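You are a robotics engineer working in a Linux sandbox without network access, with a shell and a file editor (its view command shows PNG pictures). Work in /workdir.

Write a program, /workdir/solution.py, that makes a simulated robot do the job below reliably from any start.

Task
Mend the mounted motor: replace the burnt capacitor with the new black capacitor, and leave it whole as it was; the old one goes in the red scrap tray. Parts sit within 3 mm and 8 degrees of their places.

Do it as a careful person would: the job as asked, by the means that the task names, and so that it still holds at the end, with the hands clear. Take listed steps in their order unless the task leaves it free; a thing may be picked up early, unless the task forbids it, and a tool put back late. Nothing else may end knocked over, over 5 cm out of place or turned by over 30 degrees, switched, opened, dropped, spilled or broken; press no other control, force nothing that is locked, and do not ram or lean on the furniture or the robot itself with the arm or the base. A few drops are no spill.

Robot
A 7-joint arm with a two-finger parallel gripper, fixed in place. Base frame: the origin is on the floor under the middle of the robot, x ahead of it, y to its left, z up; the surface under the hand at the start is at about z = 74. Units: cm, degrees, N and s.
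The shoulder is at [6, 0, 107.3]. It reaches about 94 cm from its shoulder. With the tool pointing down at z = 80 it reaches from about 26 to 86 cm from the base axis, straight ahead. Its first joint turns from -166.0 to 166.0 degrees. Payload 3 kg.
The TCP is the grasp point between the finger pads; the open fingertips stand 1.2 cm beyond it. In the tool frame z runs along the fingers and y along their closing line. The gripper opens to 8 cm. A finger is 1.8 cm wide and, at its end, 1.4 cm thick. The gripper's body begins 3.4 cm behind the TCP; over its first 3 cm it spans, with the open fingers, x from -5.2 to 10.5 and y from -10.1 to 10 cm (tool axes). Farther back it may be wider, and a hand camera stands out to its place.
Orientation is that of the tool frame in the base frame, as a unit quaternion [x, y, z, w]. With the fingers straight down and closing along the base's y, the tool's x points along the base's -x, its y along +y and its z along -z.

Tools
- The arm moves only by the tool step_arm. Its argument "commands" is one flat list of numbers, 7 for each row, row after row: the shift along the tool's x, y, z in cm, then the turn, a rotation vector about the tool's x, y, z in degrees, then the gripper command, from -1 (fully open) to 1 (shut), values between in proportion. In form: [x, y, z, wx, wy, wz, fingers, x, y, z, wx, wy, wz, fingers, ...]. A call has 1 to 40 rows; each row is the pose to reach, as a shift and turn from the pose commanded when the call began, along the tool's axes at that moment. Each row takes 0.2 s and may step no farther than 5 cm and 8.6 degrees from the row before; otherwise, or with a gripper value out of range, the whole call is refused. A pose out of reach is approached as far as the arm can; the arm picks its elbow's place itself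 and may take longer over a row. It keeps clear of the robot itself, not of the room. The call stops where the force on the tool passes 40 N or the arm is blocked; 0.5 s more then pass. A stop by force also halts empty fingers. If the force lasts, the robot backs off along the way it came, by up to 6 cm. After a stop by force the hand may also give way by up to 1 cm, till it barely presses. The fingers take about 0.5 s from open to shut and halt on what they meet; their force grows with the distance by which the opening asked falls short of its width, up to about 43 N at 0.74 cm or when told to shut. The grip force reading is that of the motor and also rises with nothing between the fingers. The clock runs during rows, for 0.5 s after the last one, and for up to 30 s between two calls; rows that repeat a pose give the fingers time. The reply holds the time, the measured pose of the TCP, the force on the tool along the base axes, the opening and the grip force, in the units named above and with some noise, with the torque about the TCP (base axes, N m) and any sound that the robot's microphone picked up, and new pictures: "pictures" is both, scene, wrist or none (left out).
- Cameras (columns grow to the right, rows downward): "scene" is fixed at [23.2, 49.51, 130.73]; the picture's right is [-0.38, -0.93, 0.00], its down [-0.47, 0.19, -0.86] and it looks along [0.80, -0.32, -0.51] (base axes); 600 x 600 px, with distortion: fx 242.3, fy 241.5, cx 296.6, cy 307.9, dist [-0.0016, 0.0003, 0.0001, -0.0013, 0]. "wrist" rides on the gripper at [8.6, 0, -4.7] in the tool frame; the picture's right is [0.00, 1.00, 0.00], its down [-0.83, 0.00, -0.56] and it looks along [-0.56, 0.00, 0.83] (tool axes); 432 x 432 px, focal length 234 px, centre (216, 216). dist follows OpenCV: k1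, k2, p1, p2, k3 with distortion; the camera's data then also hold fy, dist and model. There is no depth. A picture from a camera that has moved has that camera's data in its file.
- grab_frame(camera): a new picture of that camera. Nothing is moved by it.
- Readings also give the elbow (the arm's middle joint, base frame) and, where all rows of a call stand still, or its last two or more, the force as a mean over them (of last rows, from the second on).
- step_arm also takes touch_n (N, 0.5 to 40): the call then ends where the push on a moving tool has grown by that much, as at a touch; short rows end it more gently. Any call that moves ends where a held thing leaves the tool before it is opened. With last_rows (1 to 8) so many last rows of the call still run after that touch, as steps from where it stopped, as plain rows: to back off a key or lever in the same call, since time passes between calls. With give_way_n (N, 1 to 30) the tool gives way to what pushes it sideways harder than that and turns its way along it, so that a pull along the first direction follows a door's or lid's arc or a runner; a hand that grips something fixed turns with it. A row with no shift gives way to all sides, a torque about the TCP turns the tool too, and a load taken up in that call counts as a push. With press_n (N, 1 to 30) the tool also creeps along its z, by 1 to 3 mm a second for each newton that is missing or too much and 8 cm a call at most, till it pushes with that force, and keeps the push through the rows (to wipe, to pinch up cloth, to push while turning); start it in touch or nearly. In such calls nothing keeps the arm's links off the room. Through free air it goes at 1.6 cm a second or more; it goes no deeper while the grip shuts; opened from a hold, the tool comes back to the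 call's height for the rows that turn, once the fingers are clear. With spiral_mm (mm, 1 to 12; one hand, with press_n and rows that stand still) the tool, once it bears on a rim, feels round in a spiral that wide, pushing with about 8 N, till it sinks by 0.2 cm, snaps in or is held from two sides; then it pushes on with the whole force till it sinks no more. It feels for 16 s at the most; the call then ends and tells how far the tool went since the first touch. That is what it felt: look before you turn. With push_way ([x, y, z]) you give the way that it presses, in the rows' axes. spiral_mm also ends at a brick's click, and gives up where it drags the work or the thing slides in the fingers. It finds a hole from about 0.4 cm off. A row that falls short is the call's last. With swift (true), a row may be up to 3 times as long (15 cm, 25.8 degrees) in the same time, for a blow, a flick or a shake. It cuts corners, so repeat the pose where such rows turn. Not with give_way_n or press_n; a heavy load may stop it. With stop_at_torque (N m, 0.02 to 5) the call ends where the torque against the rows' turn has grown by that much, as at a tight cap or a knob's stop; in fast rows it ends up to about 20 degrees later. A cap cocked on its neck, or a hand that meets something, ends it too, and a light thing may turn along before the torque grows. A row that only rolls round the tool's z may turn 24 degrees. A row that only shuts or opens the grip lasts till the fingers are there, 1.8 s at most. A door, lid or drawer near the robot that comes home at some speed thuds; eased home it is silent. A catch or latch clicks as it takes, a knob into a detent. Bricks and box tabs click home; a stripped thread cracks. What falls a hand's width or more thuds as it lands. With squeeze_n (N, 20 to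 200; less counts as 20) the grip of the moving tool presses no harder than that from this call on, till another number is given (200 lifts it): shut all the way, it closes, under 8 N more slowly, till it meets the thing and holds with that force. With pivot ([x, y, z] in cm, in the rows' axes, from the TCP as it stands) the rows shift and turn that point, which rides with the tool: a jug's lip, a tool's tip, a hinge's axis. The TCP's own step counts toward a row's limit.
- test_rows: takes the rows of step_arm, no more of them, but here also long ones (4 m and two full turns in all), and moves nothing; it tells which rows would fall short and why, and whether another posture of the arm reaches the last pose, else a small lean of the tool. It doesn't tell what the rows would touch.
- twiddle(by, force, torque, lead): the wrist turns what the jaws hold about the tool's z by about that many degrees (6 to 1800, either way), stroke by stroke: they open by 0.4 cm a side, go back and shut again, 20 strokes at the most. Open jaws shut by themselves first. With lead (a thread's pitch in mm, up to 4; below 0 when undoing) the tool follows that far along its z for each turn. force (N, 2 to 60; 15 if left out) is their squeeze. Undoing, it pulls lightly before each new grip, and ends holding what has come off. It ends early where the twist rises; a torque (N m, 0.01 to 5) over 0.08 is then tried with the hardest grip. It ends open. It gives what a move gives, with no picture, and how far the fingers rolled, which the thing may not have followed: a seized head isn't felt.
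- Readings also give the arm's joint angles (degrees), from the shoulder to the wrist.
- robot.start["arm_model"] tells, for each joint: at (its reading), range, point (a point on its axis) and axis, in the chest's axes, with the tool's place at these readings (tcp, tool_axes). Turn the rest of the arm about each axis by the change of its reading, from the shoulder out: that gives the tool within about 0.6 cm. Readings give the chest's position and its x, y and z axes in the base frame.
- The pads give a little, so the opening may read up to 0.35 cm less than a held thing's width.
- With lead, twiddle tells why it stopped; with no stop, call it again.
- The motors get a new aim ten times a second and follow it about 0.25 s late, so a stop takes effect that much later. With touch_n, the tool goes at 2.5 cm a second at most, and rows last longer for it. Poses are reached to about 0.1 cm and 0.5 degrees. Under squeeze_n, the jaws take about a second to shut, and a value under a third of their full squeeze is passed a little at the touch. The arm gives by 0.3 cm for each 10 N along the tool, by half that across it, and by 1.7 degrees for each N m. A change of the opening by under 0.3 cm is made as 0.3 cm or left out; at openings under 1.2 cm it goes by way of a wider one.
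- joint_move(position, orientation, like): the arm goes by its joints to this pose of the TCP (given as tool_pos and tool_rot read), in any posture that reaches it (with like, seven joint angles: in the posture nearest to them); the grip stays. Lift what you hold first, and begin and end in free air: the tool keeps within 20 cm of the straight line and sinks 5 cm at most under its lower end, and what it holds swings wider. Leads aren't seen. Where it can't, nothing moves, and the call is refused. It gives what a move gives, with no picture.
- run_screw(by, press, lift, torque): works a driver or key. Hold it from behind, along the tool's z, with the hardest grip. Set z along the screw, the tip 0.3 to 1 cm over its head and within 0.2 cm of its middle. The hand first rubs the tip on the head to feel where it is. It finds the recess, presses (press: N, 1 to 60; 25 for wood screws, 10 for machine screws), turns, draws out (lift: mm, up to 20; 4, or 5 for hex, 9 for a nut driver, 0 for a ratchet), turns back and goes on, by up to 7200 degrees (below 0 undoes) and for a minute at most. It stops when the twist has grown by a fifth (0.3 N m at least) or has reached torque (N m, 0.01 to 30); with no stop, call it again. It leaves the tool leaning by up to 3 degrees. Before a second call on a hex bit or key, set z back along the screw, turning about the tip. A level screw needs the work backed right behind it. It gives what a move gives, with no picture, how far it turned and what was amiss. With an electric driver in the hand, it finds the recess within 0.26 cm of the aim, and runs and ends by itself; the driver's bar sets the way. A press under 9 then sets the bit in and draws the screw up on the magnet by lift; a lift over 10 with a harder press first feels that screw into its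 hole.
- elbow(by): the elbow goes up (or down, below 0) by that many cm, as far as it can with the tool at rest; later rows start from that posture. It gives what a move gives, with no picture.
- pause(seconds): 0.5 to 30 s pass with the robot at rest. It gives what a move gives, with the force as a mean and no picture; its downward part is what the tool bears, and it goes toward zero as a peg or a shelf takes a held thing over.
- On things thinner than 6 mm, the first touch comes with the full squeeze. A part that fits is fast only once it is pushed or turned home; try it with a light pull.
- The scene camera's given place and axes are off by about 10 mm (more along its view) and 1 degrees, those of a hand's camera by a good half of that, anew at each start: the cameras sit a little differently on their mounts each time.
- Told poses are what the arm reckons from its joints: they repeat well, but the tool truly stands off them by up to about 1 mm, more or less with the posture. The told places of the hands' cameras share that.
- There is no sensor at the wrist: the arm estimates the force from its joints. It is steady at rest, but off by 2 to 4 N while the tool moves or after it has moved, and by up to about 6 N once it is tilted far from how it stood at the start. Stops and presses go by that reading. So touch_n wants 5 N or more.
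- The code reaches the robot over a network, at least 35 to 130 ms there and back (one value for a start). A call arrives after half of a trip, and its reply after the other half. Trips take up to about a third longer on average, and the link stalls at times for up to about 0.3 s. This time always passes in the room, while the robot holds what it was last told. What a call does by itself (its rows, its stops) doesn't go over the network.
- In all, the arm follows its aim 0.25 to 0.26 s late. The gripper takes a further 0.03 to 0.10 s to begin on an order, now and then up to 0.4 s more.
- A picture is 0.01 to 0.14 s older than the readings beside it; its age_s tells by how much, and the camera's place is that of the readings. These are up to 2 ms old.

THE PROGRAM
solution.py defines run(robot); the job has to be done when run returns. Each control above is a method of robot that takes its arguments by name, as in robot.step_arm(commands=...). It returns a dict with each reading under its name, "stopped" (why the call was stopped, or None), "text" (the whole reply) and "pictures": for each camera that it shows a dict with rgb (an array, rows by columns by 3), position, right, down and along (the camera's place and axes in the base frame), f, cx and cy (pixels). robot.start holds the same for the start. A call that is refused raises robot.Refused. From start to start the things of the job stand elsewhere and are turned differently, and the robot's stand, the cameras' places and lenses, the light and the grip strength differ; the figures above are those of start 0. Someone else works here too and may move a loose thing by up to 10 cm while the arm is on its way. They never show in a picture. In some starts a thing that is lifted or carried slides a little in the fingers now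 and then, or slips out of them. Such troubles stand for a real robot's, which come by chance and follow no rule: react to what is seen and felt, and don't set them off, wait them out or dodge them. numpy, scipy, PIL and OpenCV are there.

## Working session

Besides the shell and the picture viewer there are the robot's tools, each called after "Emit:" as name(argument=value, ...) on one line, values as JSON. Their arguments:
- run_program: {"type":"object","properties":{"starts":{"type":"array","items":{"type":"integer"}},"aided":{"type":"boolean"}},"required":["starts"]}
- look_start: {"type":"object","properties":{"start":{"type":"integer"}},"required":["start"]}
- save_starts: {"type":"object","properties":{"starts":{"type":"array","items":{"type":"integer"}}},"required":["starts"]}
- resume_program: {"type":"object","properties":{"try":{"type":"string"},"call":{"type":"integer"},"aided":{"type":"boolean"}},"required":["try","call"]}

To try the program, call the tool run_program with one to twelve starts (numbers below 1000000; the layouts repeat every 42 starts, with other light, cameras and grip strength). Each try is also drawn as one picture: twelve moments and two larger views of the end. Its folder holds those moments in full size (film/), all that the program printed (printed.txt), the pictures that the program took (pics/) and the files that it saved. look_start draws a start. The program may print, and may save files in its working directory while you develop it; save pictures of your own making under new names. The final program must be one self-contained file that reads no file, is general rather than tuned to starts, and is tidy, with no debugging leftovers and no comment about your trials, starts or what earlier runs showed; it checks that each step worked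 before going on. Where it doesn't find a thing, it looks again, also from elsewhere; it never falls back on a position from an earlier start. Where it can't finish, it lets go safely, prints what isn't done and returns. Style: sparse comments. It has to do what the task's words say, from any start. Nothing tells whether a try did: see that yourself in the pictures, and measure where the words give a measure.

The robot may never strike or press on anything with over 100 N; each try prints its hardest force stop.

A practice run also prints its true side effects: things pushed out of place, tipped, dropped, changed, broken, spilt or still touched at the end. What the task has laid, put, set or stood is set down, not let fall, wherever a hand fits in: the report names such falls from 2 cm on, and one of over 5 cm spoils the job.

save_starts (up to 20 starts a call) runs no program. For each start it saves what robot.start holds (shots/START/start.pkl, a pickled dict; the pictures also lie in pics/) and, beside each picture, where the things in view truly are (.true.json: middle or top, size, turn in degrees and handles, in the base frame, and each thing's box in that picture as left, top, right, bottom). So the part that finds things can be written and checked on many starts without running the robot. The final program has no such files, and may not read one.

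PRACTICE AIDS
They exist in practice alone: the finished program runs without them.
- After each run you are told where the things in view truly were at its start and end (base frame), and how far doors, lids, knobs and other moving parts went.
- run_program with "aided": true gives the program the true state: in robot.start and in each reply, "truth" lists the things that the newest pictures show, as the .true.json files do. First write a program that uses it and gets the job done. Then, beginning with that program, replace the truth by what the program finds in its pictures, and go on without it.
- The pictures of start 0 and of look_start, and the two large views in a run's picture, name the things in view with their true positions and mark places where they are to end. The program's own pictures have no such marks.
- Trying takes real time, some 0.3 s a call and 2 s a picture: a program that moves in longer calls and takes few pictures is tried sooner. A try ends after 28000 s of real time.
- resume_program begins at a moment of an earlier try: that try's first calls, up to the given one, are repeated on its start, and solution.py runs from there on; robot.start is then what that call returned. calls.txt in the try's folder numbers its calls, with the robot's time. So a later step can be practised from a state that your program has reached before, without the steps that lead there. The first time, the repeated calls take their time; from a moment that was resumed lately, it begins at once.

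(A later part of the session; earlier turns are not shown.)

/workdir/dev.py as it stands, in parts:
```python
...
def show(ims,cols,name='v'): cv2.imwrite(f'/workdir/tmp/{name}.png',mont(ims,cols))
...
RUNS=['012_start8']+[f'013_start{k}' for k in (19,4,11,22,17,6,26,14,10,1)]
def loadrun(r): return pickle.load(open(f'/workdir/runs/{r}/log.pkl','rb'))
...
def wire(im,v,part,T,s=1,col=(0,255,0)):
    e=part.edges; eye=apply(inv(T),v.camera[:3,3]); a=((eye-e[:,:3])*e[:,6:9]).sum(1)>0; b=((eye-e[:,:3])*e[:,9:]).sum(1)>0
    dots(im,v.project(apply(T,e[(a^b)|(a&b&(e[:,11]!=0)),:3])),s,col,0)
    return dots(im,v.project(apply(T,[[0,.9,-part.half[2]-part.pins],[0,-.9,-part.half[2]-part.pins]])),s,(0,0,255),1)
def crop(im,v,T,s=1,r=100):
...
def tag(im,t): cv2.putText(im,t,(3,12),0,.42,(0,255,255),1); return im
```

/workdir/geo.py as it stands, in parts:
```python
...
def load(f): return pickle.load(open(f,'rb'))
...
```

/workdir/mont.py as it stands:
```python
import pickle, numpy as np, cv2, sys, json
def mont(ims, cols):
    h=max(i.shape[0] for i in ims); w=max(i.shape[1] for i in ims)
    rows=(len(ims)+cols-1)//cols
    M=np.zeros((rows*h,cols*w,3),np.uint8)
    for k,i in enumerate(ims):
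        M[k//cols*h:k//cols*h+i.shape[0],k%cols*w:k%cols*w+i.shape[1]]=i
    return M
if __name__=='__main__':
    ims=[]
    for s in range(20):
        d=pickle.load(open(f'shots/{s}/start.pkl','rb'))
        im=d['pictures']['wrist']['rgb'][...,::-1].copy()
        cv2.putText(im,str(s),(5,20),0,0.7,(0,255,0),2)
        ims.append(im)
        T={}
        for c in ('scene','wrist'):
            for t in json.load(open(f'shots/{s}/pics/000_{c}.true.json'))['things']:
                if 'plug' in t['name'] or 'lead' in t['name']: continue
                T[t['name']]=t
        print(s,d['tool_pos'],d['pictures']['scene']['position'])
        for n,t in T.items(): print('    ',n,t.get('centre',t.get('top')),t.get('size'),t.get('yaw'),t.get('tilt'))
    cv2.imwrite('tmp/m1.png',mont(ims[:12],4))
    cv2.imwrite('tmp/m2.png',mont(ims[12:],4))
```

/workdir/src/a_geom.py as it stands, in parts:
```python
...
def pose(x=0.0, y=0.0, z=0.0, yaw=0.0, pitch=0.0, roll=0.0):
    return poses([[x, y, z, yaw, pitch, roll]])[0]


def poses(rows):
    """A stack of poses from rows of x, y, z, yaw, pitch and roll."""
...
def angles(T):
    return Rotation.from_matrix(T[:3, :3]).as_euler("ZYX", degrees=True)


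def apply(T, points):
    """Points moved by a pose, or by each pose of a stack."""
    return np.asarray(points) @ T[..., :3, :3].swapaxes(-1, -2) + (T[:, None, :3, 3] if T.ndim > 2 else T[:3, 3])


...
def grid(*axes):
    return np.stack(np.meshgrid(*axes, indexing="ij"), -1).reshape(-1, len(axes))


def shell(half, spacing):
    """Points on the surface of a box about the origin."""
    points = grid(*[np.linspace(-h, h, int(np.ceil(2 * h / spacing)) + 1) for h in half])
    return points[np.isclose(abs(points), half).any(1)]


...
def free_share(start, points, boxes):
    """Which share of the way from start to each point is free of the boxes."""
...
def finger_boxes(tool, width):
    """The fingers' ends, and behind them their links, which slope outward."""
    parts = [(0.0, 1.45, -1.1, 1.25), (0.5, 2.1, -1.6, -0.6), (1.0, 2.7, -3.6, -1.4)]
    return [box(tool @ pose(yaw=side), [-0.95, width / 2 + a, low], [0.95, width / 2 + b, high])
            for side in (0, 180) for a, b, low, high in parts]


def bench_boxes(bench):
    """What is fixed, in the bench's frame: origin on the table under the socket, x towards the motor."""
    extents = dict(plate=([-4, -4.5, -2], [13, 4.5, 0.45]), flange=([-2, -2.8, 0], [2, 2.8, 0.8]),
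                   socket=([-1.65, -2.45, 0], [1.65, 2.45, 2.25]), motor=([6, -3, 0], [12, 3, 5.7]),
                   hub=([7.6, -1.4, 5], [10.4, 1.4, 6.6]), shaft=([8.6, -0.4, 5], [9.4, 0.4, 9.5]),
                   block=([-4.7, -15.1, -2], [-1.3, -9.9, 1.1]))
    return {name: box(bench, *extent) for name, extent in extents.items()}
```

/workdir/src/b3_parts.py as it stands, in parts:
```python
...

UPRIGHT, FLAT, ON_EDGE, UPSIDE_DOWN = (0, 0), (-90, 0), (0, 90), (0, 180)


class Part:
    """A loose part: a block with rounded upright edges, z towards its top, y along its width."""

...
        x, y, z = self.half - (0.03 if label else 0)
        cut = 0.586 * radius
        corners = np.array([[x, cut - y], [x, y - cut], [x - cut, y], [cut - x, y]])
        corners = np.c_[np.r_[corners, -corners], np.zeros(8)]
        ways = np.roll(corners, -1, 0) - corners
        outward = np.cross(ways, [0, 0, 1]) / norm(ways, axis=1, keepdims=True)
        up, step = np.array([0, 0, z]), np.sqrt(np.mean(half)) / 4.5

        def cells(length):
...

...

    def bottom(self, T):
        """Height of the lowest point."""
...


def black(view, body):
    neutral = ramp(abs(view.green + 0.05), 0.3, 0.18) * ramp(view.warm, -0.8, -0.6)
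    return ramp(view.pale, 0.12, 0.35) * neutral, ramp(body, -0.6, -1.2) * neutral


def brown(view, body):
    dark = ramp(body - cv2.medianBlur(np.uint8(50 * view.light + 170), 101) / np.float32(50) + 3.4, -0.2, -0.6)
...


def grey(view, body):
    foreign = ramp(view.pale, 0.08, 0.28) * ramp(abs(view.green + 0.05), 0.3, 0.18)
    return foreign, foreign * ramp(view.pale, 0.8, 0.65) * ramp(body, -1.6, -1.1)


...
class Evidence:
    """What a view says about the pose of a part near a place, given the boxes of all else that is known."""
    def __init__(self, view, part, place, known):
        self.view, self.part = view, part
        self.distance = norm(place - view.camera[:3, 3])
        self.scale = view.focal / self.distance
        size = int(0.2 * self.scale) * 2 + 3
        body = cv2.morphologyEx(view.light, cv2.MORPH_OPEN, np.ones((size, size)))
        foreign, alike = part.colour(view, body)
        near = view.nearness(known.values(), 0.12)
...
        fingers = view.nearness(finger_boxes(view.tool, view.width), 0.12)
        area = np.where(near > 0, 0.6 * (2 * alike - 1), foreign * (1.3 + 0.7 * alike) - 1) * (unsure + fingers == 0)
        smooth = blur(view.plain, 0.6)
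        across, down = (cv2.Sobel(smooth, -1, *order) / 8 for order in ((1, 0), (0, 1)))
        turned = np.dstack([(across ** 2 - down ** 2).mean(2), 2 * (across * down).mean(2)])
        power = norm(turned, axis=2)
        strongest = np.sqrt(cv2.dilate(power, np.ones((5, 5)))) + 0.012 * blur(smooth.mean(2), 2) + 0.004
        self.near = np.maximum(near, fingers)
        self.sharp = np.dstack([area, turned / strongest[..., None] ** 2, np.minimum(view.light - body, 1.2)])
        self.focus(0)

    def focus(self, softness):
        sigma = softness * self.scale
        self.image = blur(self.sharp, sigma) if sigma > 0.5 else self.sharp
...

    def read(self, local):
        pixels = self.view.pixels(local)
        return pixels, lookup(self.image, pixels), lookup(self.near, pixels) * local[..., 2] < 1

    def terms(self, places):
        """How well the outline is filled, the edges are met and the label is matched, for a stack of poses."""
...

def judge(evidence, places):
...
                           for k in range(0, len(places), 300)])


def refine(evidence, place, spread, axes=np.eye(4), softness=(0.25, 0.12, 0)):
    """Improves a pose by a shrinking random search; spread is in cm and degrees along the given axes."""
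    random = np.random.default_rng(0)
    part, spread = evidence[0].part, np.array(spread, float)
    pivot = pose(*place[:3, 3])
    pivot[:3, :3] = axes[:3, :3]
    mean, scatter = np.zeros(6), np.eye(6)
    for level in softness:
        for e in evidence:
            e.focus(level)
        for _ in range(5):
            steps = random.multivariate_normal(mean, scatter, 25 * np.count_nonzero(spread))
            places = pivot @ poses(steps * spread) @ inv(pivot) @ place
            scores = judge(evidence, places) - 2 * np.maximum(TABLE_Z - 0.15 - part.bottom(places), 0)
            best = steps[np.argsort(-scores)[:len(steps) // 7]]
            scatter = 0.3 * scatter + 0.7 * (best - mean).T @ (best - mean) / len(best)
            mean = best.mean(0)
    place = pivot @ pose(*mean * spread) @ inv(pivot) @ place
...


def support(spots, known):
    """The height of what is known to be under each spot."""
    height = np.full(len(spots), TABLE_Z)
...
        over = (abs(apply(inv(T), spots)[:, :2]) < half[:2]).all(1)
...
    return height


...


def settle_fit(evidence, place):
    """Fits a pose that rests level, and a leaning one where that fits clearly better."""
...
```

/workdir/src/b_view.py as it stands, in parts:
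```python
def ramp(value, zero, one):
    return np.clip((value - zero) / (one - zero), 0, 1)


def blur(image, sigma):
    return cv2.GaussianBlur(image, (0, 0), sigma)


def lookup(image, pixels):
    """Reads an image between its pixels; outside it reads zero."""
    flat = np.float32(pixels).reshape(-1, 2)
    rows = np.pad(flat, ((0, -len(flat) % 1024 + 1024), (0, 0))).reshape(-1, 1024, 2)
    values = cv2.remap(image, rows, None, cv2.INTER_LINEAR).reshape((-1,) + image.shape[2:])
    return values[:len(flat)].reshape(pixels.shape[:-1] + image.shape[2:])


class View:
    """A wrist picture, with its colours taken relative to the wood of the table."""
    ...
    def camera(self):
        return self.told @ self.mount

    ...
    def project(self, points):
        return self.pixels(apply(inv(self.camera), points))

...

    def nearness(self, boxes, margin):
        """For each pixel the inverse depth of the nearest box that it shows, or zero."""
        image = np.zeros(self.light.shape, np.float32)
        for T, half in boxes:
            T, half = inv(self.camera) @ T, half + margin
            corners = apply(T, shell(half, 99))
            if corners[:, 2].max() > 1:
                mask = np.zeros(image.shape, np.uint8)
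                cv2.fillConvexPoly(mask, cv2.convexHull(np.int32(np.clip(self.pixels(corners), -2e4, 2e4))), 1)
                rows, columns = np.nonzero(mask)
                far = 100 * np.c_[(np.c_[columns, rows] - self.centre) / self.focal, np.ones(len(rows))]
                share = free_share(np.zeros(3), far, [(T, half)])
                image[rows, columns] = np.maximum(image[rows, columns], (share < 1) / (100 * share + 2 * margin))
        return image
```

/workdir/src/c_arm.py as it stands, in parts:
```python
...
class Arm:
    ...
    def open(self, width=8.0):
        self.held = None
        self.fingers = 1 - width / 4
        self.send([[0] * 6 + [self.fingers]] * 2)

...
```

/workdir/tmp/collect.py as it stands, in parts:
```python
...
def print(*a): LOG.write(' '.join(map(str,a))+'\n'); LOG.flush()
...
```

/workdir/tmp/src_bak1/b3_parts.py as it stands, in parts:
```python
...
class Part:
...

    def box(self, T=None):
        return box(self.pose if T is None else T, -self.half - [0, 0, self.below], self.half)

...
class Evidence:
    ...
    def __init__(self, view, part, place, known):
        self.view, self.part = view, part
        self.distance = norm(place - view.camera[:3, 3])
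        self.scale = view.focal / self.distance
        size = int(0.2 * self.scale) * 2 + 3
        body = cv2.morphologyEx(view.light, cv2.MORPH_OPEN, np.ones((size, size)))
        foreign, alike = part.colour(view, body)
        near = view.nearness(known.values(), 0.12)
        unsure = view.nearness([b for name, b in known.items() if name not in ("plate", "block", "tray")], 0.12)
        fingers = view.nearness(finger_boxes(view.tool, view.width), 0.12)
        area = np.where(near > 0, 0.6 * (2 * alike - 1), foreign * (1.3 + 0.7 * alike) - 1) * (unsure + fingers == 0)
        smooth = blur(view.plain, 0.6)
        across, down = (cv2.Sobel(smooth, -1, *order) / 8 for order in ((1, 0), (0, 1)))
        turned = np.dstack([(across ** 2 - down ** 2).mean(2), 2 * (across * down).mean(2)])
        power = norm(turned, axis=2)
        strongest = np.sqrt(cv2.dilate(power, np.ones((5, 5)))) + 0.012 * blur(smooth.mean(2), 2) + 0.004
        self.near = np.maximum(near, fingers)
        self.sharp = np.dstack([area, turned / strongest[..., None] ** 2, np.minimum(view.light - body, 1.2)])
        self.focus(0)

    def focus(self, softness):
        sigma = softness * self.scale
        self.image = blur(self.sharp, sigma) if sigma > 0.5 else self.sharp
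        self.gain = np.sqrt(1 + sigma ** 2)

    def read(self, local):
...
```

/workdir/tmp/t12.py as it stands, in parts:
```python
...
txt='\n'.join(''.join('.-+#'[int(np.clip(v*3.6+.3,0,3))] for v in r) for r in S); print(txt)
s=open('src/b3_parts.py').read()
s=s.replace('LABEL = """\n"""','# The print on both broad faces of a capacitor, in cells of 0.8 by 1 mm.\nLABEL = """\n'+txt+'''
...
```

View /workdir/tmp/v.png

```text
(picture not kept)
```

```bash
cd /workdir; cp -r src tmp/src_bak1
python - <<'E'
import re
s=open('src/b3_parts.py').read()
a=s.index('class Part:'); b=s.index('        x, y, z = self.half')
s=s[:a]+'''UPRIGHT, FLAT, ON_EDGE, UPSIDE_DOWN = (0, 0), (-90, 0), (0, 90), (0, 180)


class Part:
    """A loose part: a block with rounded upright edges, z towards its top, y along its width."""

    def __init__(self, name, half, radius, colour, twins, rests, pins=0.0, label=0.0):
        self.name, self.half, self.colour, self.twins, self.rests = name, np.array(half), colour, twins, rests
        self.pins, self.label, self.pose = pins, label, None
        self.extents = [(-self.half, self.half)] + [([-0.1, -1, -half[2] - pins], [0.1, 1, 0])] * bool(pins)
        self.points = np.float32(np.concatenate([apply(T, shell(half, 0.5)) for T, half in self.boxes(np.eye(4)).values()]))
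        self.corners = np.concatenate([apply(T, shell(half, 99)) for T, half in self.boxes(np.eye(4)).values()])
'''+s[b:]
a=s.index('    def box(self, T=None)'); b=s.index('def black(')
s=s[:a]+'''    def boxes(self, T):
        return {f"{self.name} {k}": box(T, *extent) for k, extent in enumerate(self.extents)}

    def bottom(self, T):
        """Height of the lowest point."""
        return apply(T, self.corners)[..., 2].min(-1)


'''+s[b:]
a=s.index('def brown('); b=s.index('def grey(')
s=s[:a]+'''def brown(view, body):
    dark = ramp(body - cv2.medianBlur(np.uint8(50 * view.light + 170), 101) / np.float32(50) + 3.4, -0.2, -0.6)
    unpainted = ramp(view.green, -0.3, -0.18) * ramp(view.warm, -0.55, -0.35)
    foreign = np.maximum(ramp(view.pale, 0.12, 0.35), dark) * unpainted
    return foreign, np.maximum(foreign, 0.8) * unpainted * ramp(body, -0.4, -1.0)


'''+s[b:]
s=s.replace('''        unsure = view.nearness([b for name, b in known.items() if name not in ("plate", "block", "tray")], 0.12)
''','''        unsure = view.nearness([b for name, b in known.items() if name.split()[0] in part.twins], 0.12)
''')
s=s.replace('''        self.gain = np.sqrt(1 + sigma ** 2)
''','''        self.gain, self.fill = np.sqrt(1 + sigma ** 2), 0.25 + 3 * softness
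''')
a=s.index('def judge(');
s=s[:a]+'''def judge(evidence, places):
    return np.concatenate([np.mean([np.dot([e.fill, 1, 1], e.terms(places[k:k + 300])) for e in evidence], 0)
                           for k in range(0, len(places), 300)])


def refine(evidence, place, spread, axes=np.eye(4), softness=(0.25, 0.12, 0)):
    """Improves a pose by a shrinking random search; spread is in cm and degrees along the given axes."""
    random = np.random.default_rng(0)
    part, spread = evidence[0].part, np.array(spread, float)
    pivot = pose(*place[:3, 3])
    pivot[:3, :3] = axes[:3, :3]
    mean, scatter = np.zeros(6), np.eye(6)
    for level in softness:
        for e in evidence:
            e.focus(level)
        for _ in range(5):
            steps = random.multivariate_normal(mean, scatter, 25 * np.count_nonzero(spread))
            places = pivot @ poses(steps * spread) @ inv(pivot) @ place
            scores = judge(evidence, places) - 2 * np.maximum(TABLE_Z - 0.15 - part.bottom(places), 0)
            best = steps[np.argsort(-scores)[:len(steps) // 7]]
            scatter = 0.3 * scatter + 0.7 * (best - mean).T @ (best - mean) / len(best)
            mean = best.mean(0)
    place = pivot @ pose(*mean * spread) @ inv(pivot) @ place
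    return np.mean([np.dot([0.6, 1, 1], e.terms(place[None])) for e in evidence]), place


def support(spots, known):
    """The height of what is known to be under each spot."""
    height = np.full(len(spots), TABLE_Z)
    for T, half in known.values():
        over = (abs(apply(inv(T), spots)[:, :2]) < half[:2]).all(1)
        height[over] = np.maximum(height[over], T[2, 3] + half[2])
    return height


def best_of(fits):
    return max(fits, key=lambda fit: fit[0], default=(0.0, None))


def settle_fit(evidence, place):
    """Fits a pose that rests level, and a leaning one where that fits clearly better."""
    level = refine(evidence, place, [0.4, 0.4, 0, 6, 0, 0])
    if len(evidence[0].part.rests) == 1:
        return level
    free = refine(evidence, level[1], [0.4, 0.4, 0.4, 8, 10, 10])
    free = refine(evidence, free[1], [0.15, 0.15, 0.15, 3, 3, 3], softness=(0.1, 0))
    return free if free[0] > level[0] + 0.1 else level


def gather(part, views, known, spot):
    """The evidence of the three nearest views that show a spot."""
    views = [view for view in views if view.shows(spot, 0.6 * part.half.max())]
    views.sort(key=lambda view: norm(view.camera[:3, 3] - spot))
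    return [Evidence(view, part, spot, known) for view in views[:3]]


def search(part, views, known, spots, hints=()):
    """The best fitting pose of a part near any of the spots or hinted poses, with its score."""
    spots = np.c_[spots[:, :2], support(spots, known) + part.half.min()]
    evidence = [Evidence(view, part, spots.mean(0), known) for view in views]
    heat = sum(lookup(blur(e.sharp[..., 0].clip(-0.3), 0.5 * part.half.mean() * e.scale), e.view.project(spots)) for e in evidence)
    offsets = np.linspace(-1, 1, 5) * 0.6 * part.half.max()
    guesses = []
    for _ in range(3):
        spot, warmth = spots[heat.argmax()], heat.max()
        heat[norm(spots - spot, axis=1) < 2 * part.half.max()] = -1
        evidence = gather(part, views, known, spot) if warmth > 0.05 else []
        for e in evidence:
            e.focus(0.25)
        for pitch, roll in part.rests if evidence else ():
            yaws = range(0, 360 if pitch or roll % 180 else 180, 15)
            places = poses(grid(spot[0] + offsets, spot[1] + offsets, [0], yaws, [pitch], [roll]))
            places[:, 2, 3] = support(places[:, :3, 3], known) - part.bottom(places)
            scores = judge(evidence, places)
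            for _ in range(3):
                best = places[scores.argmax()]
                guesses.append((scores.max(), best, evidence))
                scores[(places[:, :3, :3] * best[:3, :3]).sum((1, 2)) > 2] = -9
    guesses.sort(key=lambda guess: -guess[0])
    guesses = [(place, evidence) for _, place, evidence in guesses[:7]]
    guesses += [(place, gather(part, views, known, place[:3, 3])) for place in hints]
    guesses = [(refine(evidence, place, [0.4, 0.4, 0.2, 6, 5, 5])[0], place, evidence) for place, evidence in guesses if evidence]
    guesses.sort(key=lambda guess: -guess[0])
    return best_of([settle_fit(evidence, place) for _, place, evidence in guesses[:3]])


def make_parts():
    fallen = FLAT, ON_EDGE, UPSIDE_DOWN
    new = Part("new", (1.0, 1.9, 1.5), 0.15, black, ("motor", "hub", "old", "cover"), fallen, pins=0.9, label=1.0)
    old = Part("old", (1.0, 1.9, 1.5), 0.15, brown, ("motor", "hub", "new", "cover", "block"), fallen, pins=0.9, label=0.5)
    cover = Part("cover", (2.0, 2.8, 2.35), 0.5, grey, ("motor", "hub", "shaft", "socket", "flange"), (UPRIGHT, FLAT, ON_EDGE))
    tray = Part("tray", (5.45, 4.95, 1.5), 1.2, red, (), (UPRIGHT,))
    tray.extents = [([-5.5, -5, -1.5], [5.5, 5, -1.1]), ([-5.5, -5, -1.5], [-5.2, 5, 1.5]), ([5.2, -5, -1.5], [5.5, 5, 1.5]),
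                    ([-5.5, -5, -1.5], [5.5, -4.7, 1.5]), ([-5.5, 4.7, -1.5], [5.5, 5, 1.5])]
    return new, old, cover, tray
'''
open('src/b3_parts.py','w').write(s)
s=open('src/b_view.py').read()
s=s.replace('''    def nearness(self''','''    def shows(self, spot, reach):
        """Whether the surroundings of a spot lie in the picture, and its middle clear of the fingers."""
        framed = (abs(self.project(spot + shell([reach, reach, 0], 99)) - self.centre) < self.centre).all()
        return framed and free_share(self.camera[:3, 3], spot[None], finger_boxes(self.tool, self.width))[0] == 1

    def nearness(self''')
open('src/b_view.py','w').write(s)
s=open('dev.py').read().replace('part.below','part.pins'); open('dev.py','w').write(s)
E
cat > tmp/t16.py <<'E'
exec(open('/workdir/dev.py').read())
cal=pickle.load(open('tmp/cal.pkl','rb')); ims=[]
new,old,cover,tray=make_parts()
def tb(e):
    t=e['truth']['scrap tray']; return tray.boxes(pose(*t['top'][:2],75.5,t['yaw']))
for r in RUNS:
    d=loadrun(r); m,B=cal[r]; L={e['name']:e for e in d['log']}
    out=r
    seat=B@pose(z=3.4); blk=B@pose(-3,-12.5,2.6); cs=B@pose(z=3.15)
    for part,n,P in ((new,'blockdone',blk),(new,'newhover',blk),(new,'newdone',seat),(new,'sockempty',seat),(new,'oldhover',seat),(old,'oldhover',seat),(old,'sockempty',seat),(old,'newdone',seat),(cover,'coverhover',cs),(cover,'done',cs),(cover,'oldhover',cs),(cover,'newdone',cs),(cover,'parked',None)):
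        if n not in L: continue
        e=L[n]; v=View(e['pic'],e['w'],m); K={**bench_boxes(B),**tb(e)}
        if P is None: t=e['truth']['grey capacitor cover']; P=pose(*t['centre'][:2],76.35,t['yaw']+90)
        E=[Evidence(v,part,P[:3,3],K)]; sc,F=refine(E,P,[.3,.3,0,3,0,0]); q=inv(P)@F
        print(r,part.name,n,round(sc,2),np.round(np.ravel(E[0].terms(F[None])),2),np.round(q[:2,3],2),round(angles(q)[0],1))
E
python tmp/t16.py | sort -s -k2,3 | cut -c5-
```

```text
start8 cover coverhover 1.0 [0.24 0.86 0.  ] [-0.03  0.  ] 0.4
start19 cover coverhover 0.93 [0.26 0.78 0.  ] [0.15 0.03] -0.1
start4 cover coverhover 1.08 [0.24 0.93 0.  ] [ 0.07 -0.02] -0.2
start11 cover coverhover 1.04 [0.25 0.89 0.  ] [0.06 0.  ] -0.1
start22 cover coverhover 0.93 [0.22 0.8  0.  ] [ 0.01 -0.01] -0.0
start17 cover coverhover 0.97 [0.24 0.82 0.  ] [ 0.05 -0.  ] 0.2
start26 cover coverhover 0.08 [-0.02  0.09  0.  ] [-0.19 -0.24] -0.6
start14 cover coverhover 0.99 [0.23 0.85 0.  ] [ 0.04 -0.  ] -0.3
start10 cover coverhover 1.01 [0.24 0.87 0.  ] [0.06 0.02] -0.0
start1 cover coverhover 0.95 [0.24 0.8  0.  ] [0.03 0.02] 0.5
start8 cover done 1.08 [0.24 0.93 0.  ] [-0.03 -0.  ] 0.3
start19 cover done 0.9 [0.25 0.75 0.  ] [ 0.03 -0.02] 0.3
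start4 cover done 0.89 [0.23 0.75 0.  ] [0.01 0.01] 0.7
start11 cover done 0.95 [0.24 0.81 0.  ] [0.04 0.  ] 0.4
start22 cover done 0.98 [0.24 0.84 0.  ] [0.   0.01] 0.1
start17 cover done 0.99 [0.24 0.85 0.  ] [ 0.03 -0.01] 0.3
start10 cover done 1.02 [0.24 0.87 0.  ] [0.01 0.02] 0.1
start8 cover newdone -0.23 [-0.16 -0.13 -0.  ] [-0.04  0.21] 4.7
start19 cover newdone -0.06 [-0.14  0.03  0.  ] [-0.13  0.12] 1.7
start4 cover newdone -0.06 [-0.13  0.02  0.  ] [-0.13  0.09] 0.5
start11 cover newdone 0.11 [-0.16  0.2   0.  ] [-0.06  0.17] -0.2
start22 cover newdone 0.02 [-0.06  0.06  0.  ] [-0.13 -0.09] 1.1
start17 cover newdone -0.02 [-0.13  0.06  0.  ] [-0.11 -0.27] -0.5
start10 cover newdone -0.22 [-0.11 -0.15 -0.  ] [ 0.38 -0.01] -12.3
start8 cover oldhover -0.26 [-0.17 -0.15 -0.  ] [0.12 0.24] 4.5
start19 cover oldhover 0.01 [-0.08  0.06  0.  ] [-0.11  0.15] 0.0
start4 cover oldhover -0.01 [-0.1   0.05  0.  ] [-0.15  0.03] 0.9
start11 cover oldhover 0.08 [-0.11  0.14  0.  ] [-0.    0.13] -0.3
start22 cover oldhover 0.03 [-0.04  0.06  0.  ] [-0.14 -0.08] 0.9
start17 cover oldhover 0.0 [-0.1   0.06  0.  ] [-0.12 -0.21] 0.7
start14 cover oldhover -0.15 [-0.04 -0.12 -0.  ] [-0.14  0.14] 1.7
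start10 cover oldhover -0.06 [-0.12  0.02  0.  ] [-0.08 -0.  ] 0.1
start1 cover oldhover 0.01 [-0.08  0.06  0.  ] [-0.09 -0.05] 0.0
start8 cover parked 1.18 [1.05 0.55 0.  ] [-0.09 -0.01] -0.8
start19 cover parked 1.37 [1.04 0.75 0.  ] [ 0.06 -0.13] -0.3
start4 cover parked 1.29 [1.03 0.67 0.  ] [ 0.19 -0.  ] -0.4
start11 cover parked 1.28 [1.02 0.67 0.  ] [-0.05 -0.03] 0.4
start22 cover parked 1.31 [1.04 0.68 0.  ] [-0.15 -0.05] -0.3
start17 cover parked 1.29 [1.03 0.67 0.  ] [0.09 0.08] -0.6
start14 cover parked 1.33 [0.99 0.74 0.  ] [-0.03 -0.  ] -0.1
start10 cover parked 1.29 [1.03 0.68 0.  ] [-0.03  0.1 ] -0.1
start1 cover parked 1.38 [1.03 0.77 0.  ] [ 0.13 -0.06] 0.0
start8 new blockdone 2.35 [0.78 1.03 0.85] [ 0.1  -0.13] -0.7
start19 new blockdone 2.08 [0.76 0.88 0.74] [ 0.03 -0.01] -0.2
start4 new blockdone 2.01 [0.79 0.77 0.77] [-0.02 -0.02] -0.2
start11 new blockdone 2.19 [0.8  0.93 0.78] [ 0.04 -0.09] -0.4
start22 new blockdone 2.18 [0.75 0.96 0.77] [0.13 0.12] -0.0
start17 new blockdone 2.22 [0.79 0.93 0.82] [0.02 0.1 ] -0.4
start26 new blockdone 2.37 [0.83 0.99 0.87] [-0.02 -0.05] -0.3
start14 new blockdone 2.18 [0.77 0.97 0.75] [-0.01 -0.05] 0.3
start10 new blockdone 2.31 [0.78 1.03 0.82] [-0.01  0.01] 0.1
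start1 new blockdone 2.17 [0.81 0.86 0.81] [ 0.02 -0.05] -0.4
start8 new newdone 1.5 [0.63 0.28 0.84] [ 0.07 -0.01] -0.4
start19 new newdone 1.57 [0.64 0.41 0.78] [-0.06 -0.  ] 0.3
start4 new newdone 1.56 [0.64 0.46 0.71] [-0.03  0.  ] 0.3
start11 new newdone 1.58 [0.64 0.47 0.72] [0.08 0.02] -0.0
start22 new newdone 1.72 [0.63 0.59 0.75] [-0.02  0.01] 0.1
start17 new newdone 1.71 [0.63 0.56 0.77] [ 0.11 -0.09] -0.8
start10 new newdone 1.55 [0.64 0.38 0.79] [0.   0.04] -0.2
start8 new newhover 2.25 [0.82 0.88 0.88] [ 0.08 -0.11] -0.4
start19 new newhover 2.18 [0.81 0.9  0.79] [0.02 0.04] 0.2
start4 new newhover 2.09 [0.8  0.83 0.78] [-0.03 -0.02] -0.0
start11 new newhover 2.18 [0.81 0.92 0.77] [ 0.05 -0.09] -0.2
start22 new newhover 2.14 [0.76 0.88 0.81] [-0.07  0.07] 0.3
start17 new newhover 2.27 [0.81 0.94 0.84] [0.06 0.11] -0.5
start14 new newhover 2.26 [0.79 0.98 0.82] [ 0.01 -0.04] -0.0
start10 new newhover 2.39 [0.81 1.07 0.84] [0.01 0.  ] 0.3
start1 new newhover 2.23 [0.85 0.89 0.82] [0.11 0.1 ] 2.4
start8 new oldhover 1.33 [0.63 0.33 0.61] [-0.07 -0.01] -0.6
start19 new oldhover 1.18 [0.58 0.37 0.46] [-0.03  0.01] 0.2
start4 new oldhover 1.27 [0.55 0.45 0.48] [-0.01 -0.02] -0.2
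start11 new oldhover 1.24 [0.57 0.42 0.47] [ 0.02 -0.  ] -0.2
start22 new oldhover 1.24 [0.49 0.45 0.49] [-0.03  0.04] -0.1
start17 new oldhover 1.26 [0.58 0.37 0.55] [-0.03 -0.01] -0.4
start14 new oldhover 1.21 [0.64 0.34 0.49] [-0.04  0.02] -1.3
start10 new oldhover 1.33 [0.63 0.44 0.5 ] [0.03 0.02] 0.4
start1 new oldhover 1.2 [0.59 0.35 0.5 ] [-0.05  0.  ] -0.6
start8 new sockempty -0.54 [-0.5  -0.27  0.03] [-0.67  0.22] -0.3
start19 new sockempty -0.43 [-0.42 -0.22  0.04] [-0.61  0.71] 0.2
start4 new sockempty -0.54 [-0.59 -0.26  0.07] [-0.72  0.1 ] -0.0
start11 new sockempty -0.51 [-0.55 -0.22  0.04] [-0.68  0.56] -0.9
start22 new sockempty -0.42 [-0.42 -0.03 -0.14] [0.17 0.13] 0.2
start17 new sockempty -0.35 [-0.43  0.03 -0.12] [-0.03 -0.02] 0.1
start14 new sockempty -0.15 [-0.09 -0.15  0.05] [-0.61  0.01] 0.1
start10 new sockempty -0.2 [-0.3  -0.07  0.05] [-0.67 -0.07] 0.1
start1 new sockempty -0.35 [-0.45 -0.1   0.02] [-0.59  0.53] -1.1
start8 old newdone 0.99 [0.46 0.29 0.41] [ 0.06 -0.01] -0.4
start19 old newdone 1.07 [0.45 0.42 0.39] [-0.07 -0.  ] 0.5
start4 old newdone 1.12 [0.5  0.47 0.35] [-0.04  0.  ] 0.1
start11 old newdone 1.14 [0.51 0.47 0.36] [0.08 0.02] 0.0
start22 old newdone 1.26 [0.48 0.61 0.36] [-0.04  0.02] 0.6
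start17 old newdone 1.25 [0.51 0.56 0.39] [ 0.11 -0.09] -0.8
start10 old newdone 1.16 [0.64 0.38 0.39] [0.01 0.04] -0.2
start8 old oldhover 0.94 [0.5  0.34 0.31] [-0.07 -0.01] -0.6
start19 old oldhover 0.89 [0.48 0.37 0.23] [-0.04  0.02] -0.0
start4 old oldhover 0.98 [0.48 0.45 0.24] [-0.01 -0.02] -0.2
start11 old oldhover 0.96 [0.5  0.43 0.23] [0.01 0.  ] -0.1
start22 old oldhover 0.97 [0.45 0.45 0.25] [-0.03  0.04] -0.0
start17 old oldhover 0.94 [0.49 0.38 0.26] [-0.04  0.  ] 0.2
start14 old oldhover 0.45 [0.51 0.07 0.07] [-1.96  0.13] -1.9
start10 old oldhover 1.02 [0.53 0.46 0.24] [0.04 0.02] 0.6
start1 old oldhover 0.91 [0.5  0.36 0.25] [-0.05  0.  ] -0.3
start8 old sockempty -0.58 [-0.58 -0.25  0.02] [-0.67  0.22] 0.0
start19 old sockempty -0.38 [-0.51  0.   -0.07] [0.02 0.23] -0.2
start4 old sockempty -0.65 [-0.67 -0.28  0.03] [-0.66  0.12] -0.0
start11 old sockempty -0.6 [-0.66 -0.22  0.02] [-0.67  0.56] -1.0
start22 old sockempty -0.41 [-0.52 -0.03 -0.07] [0.17 0.13] 0.2
start17 old sockempty -0.35 [-0.56  0.05 -0.07] [-0.01 -0.01] -0.9
start14 old sockempty -0.25 [-0.18 -0.17  0.03] [-0.6   0.04] 0.6
start10 old sockempty -0.35 [-0.5  -0.07  0.03] [-0.66 -0.07] 0.1
start1 old sockempty -0.47 [-0.65 -0.08  0.  ] [-0.6  -0.07] -1.6
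```

```bash
cd /workdir; cat > tmp/t17.py <<'E'
exec(open('/workdir/dev.py').read())
ims=[]
for r in RUNS:
    d=loadrun(r)
    for i,e in enumerate(d['log']):
        if e['name']=='setback2' or (r.endswith('14') and e['name']=='oldhover') or (r.endswith('26') and e['name']=='coverhover'):
            ims.append(tag(e['pic']['rgb'][...,::-1].copy(),f"{r[4:]} {i} {e['name']}"))
            print(r,i,e['name'],{k[:5]:(np.round(apply(inv(d['B']),t['centre']),1).tolist(),t.get('yaw'),t.get('tilt')) for k,t in e['truth'].items() if 'capac' in k})
show(ims,4)
E
python tmp/t17.py
```

```text
013_start22 28 setback2 {'new b': ([-3.1, -12.4, 2.1], 136.0, 0), 'grey ': ([-11.1, -1.9, 2.3], -45.0, 0), 'burnt': ([3.9, 18.4, 1.4], -45.0, 90)}
013_start6 7 setback2 {'new b': ([8.5, -9.5, 1.0], 53.0, 90), 'grey ': ([-0.0, 0.0, 3.2], -90.0, 0)}
013_start26 15 coverhover {'new b': ([-3.0, -12.5, 2.1], 90.0, 0), 'grey ': ([-0.0, 0.0, 3.2], -90.0, 0)}
013_start26 18 setback2 {'new b': ([-3.0, -12.5, 2.1], 90.0, 0), 'grey ': ([-0.0, 0.0, 3.3], -90.0, 0)}
013_start26 19 coverhover {'new b': ([-3.0, -12.5, 2.1], 90.0, 0), 'grey ': ([-0.0, 0.0, 3.3], -90.0, 0)}
013_start26 23 setback2 {'new b': ([-3.0, -12.5, 2.1], 89.0, 0), 'grey ': ([-3.4, -5.9, 2.4], 12.0, 100), 'burnt': ([-0.1, -0.1, 3.1], -90.0, 4)}
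013_start26 24 coverhover {'new b': ([-3.0, -12.5, 2.1], 89.0, 0), 'grey ': ([-3.4, -5.9, 2.4], 12.0, 100), 'burnt': ([-0.1, -0.1, 3.1], -90.0, 4)}
013_start26 26 setback2 {'new b': ([-3.0, -12.5, 2.1], 89.0, 0), 'grey ': ([-4.2, -6.1, 2.4], 3.0, 99), 'burnt': ([-0.1, 0.0, 3.1], -90.0, 3)}
013_start14 19 oldhover {'new b': ([-3.0, -12.5, 2.1], 90.0, 0), 'grey ': ([-11.1, -2.0, 2.3], -90.0, 0), 'burnt': ([-0.0, 0.0, 3.0], -90.0, 0)}
013_start14 29 setback2 {'new b': ([-5.0, -7.7, 1.0], 6.0, 90), 'grey ': ([-11.1, -2.0, 2.3], -90.0, 0), 'burnt': ([14.3, -11.1, 1.4], -66.0, 90)}
013_start14 35 setback2 {'new b': ([-8.0, -14.0, 1.0], 77.0, 90), 'grey ': ([-11.1, -2.0, 2.3], -90.0, 0), 'burnt': ([14.3, -11.1, 1.4], -66.0, 90)}
013_start14 44 setback2 {'new b': ([-16.2, -17.8, 1.0], 140.0, 90), 'grey ': ([-11.1, -2.0, 2.3], -90.0, 0), 'burnt': ([14.3, -11.1, 1.4], -66.0, 90)}
013_start1 28 setback2 {'new b': ([-3.0, -12.4, 2.1], 93.0, 0), 'grey ': ([-11.0, -12.0, 2.3], -90.0, 0), 'burnt': ([-13.2, 8.9, 1.4], -72.0, 90)}
013_start1 34 setback2 {'new b': ([-9.1, -1.4, 1.9], -20.0, 180), 'grey ': ([-11.0, -12.0, 2.3], -90.0, 0), 'burnt': ([-13.2, 8.9, 1.4], -72.0, 90)}
013_start1 42 setback2 {'new b': ([-18.2, -17.0, 1.9], 90.0, 180), 'grey ': ([-10.5, -13.5, 2.3], -75.0, 0), 'burnt': ([-13.2, 8.9, 1.4], -72.0, 90)}
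```

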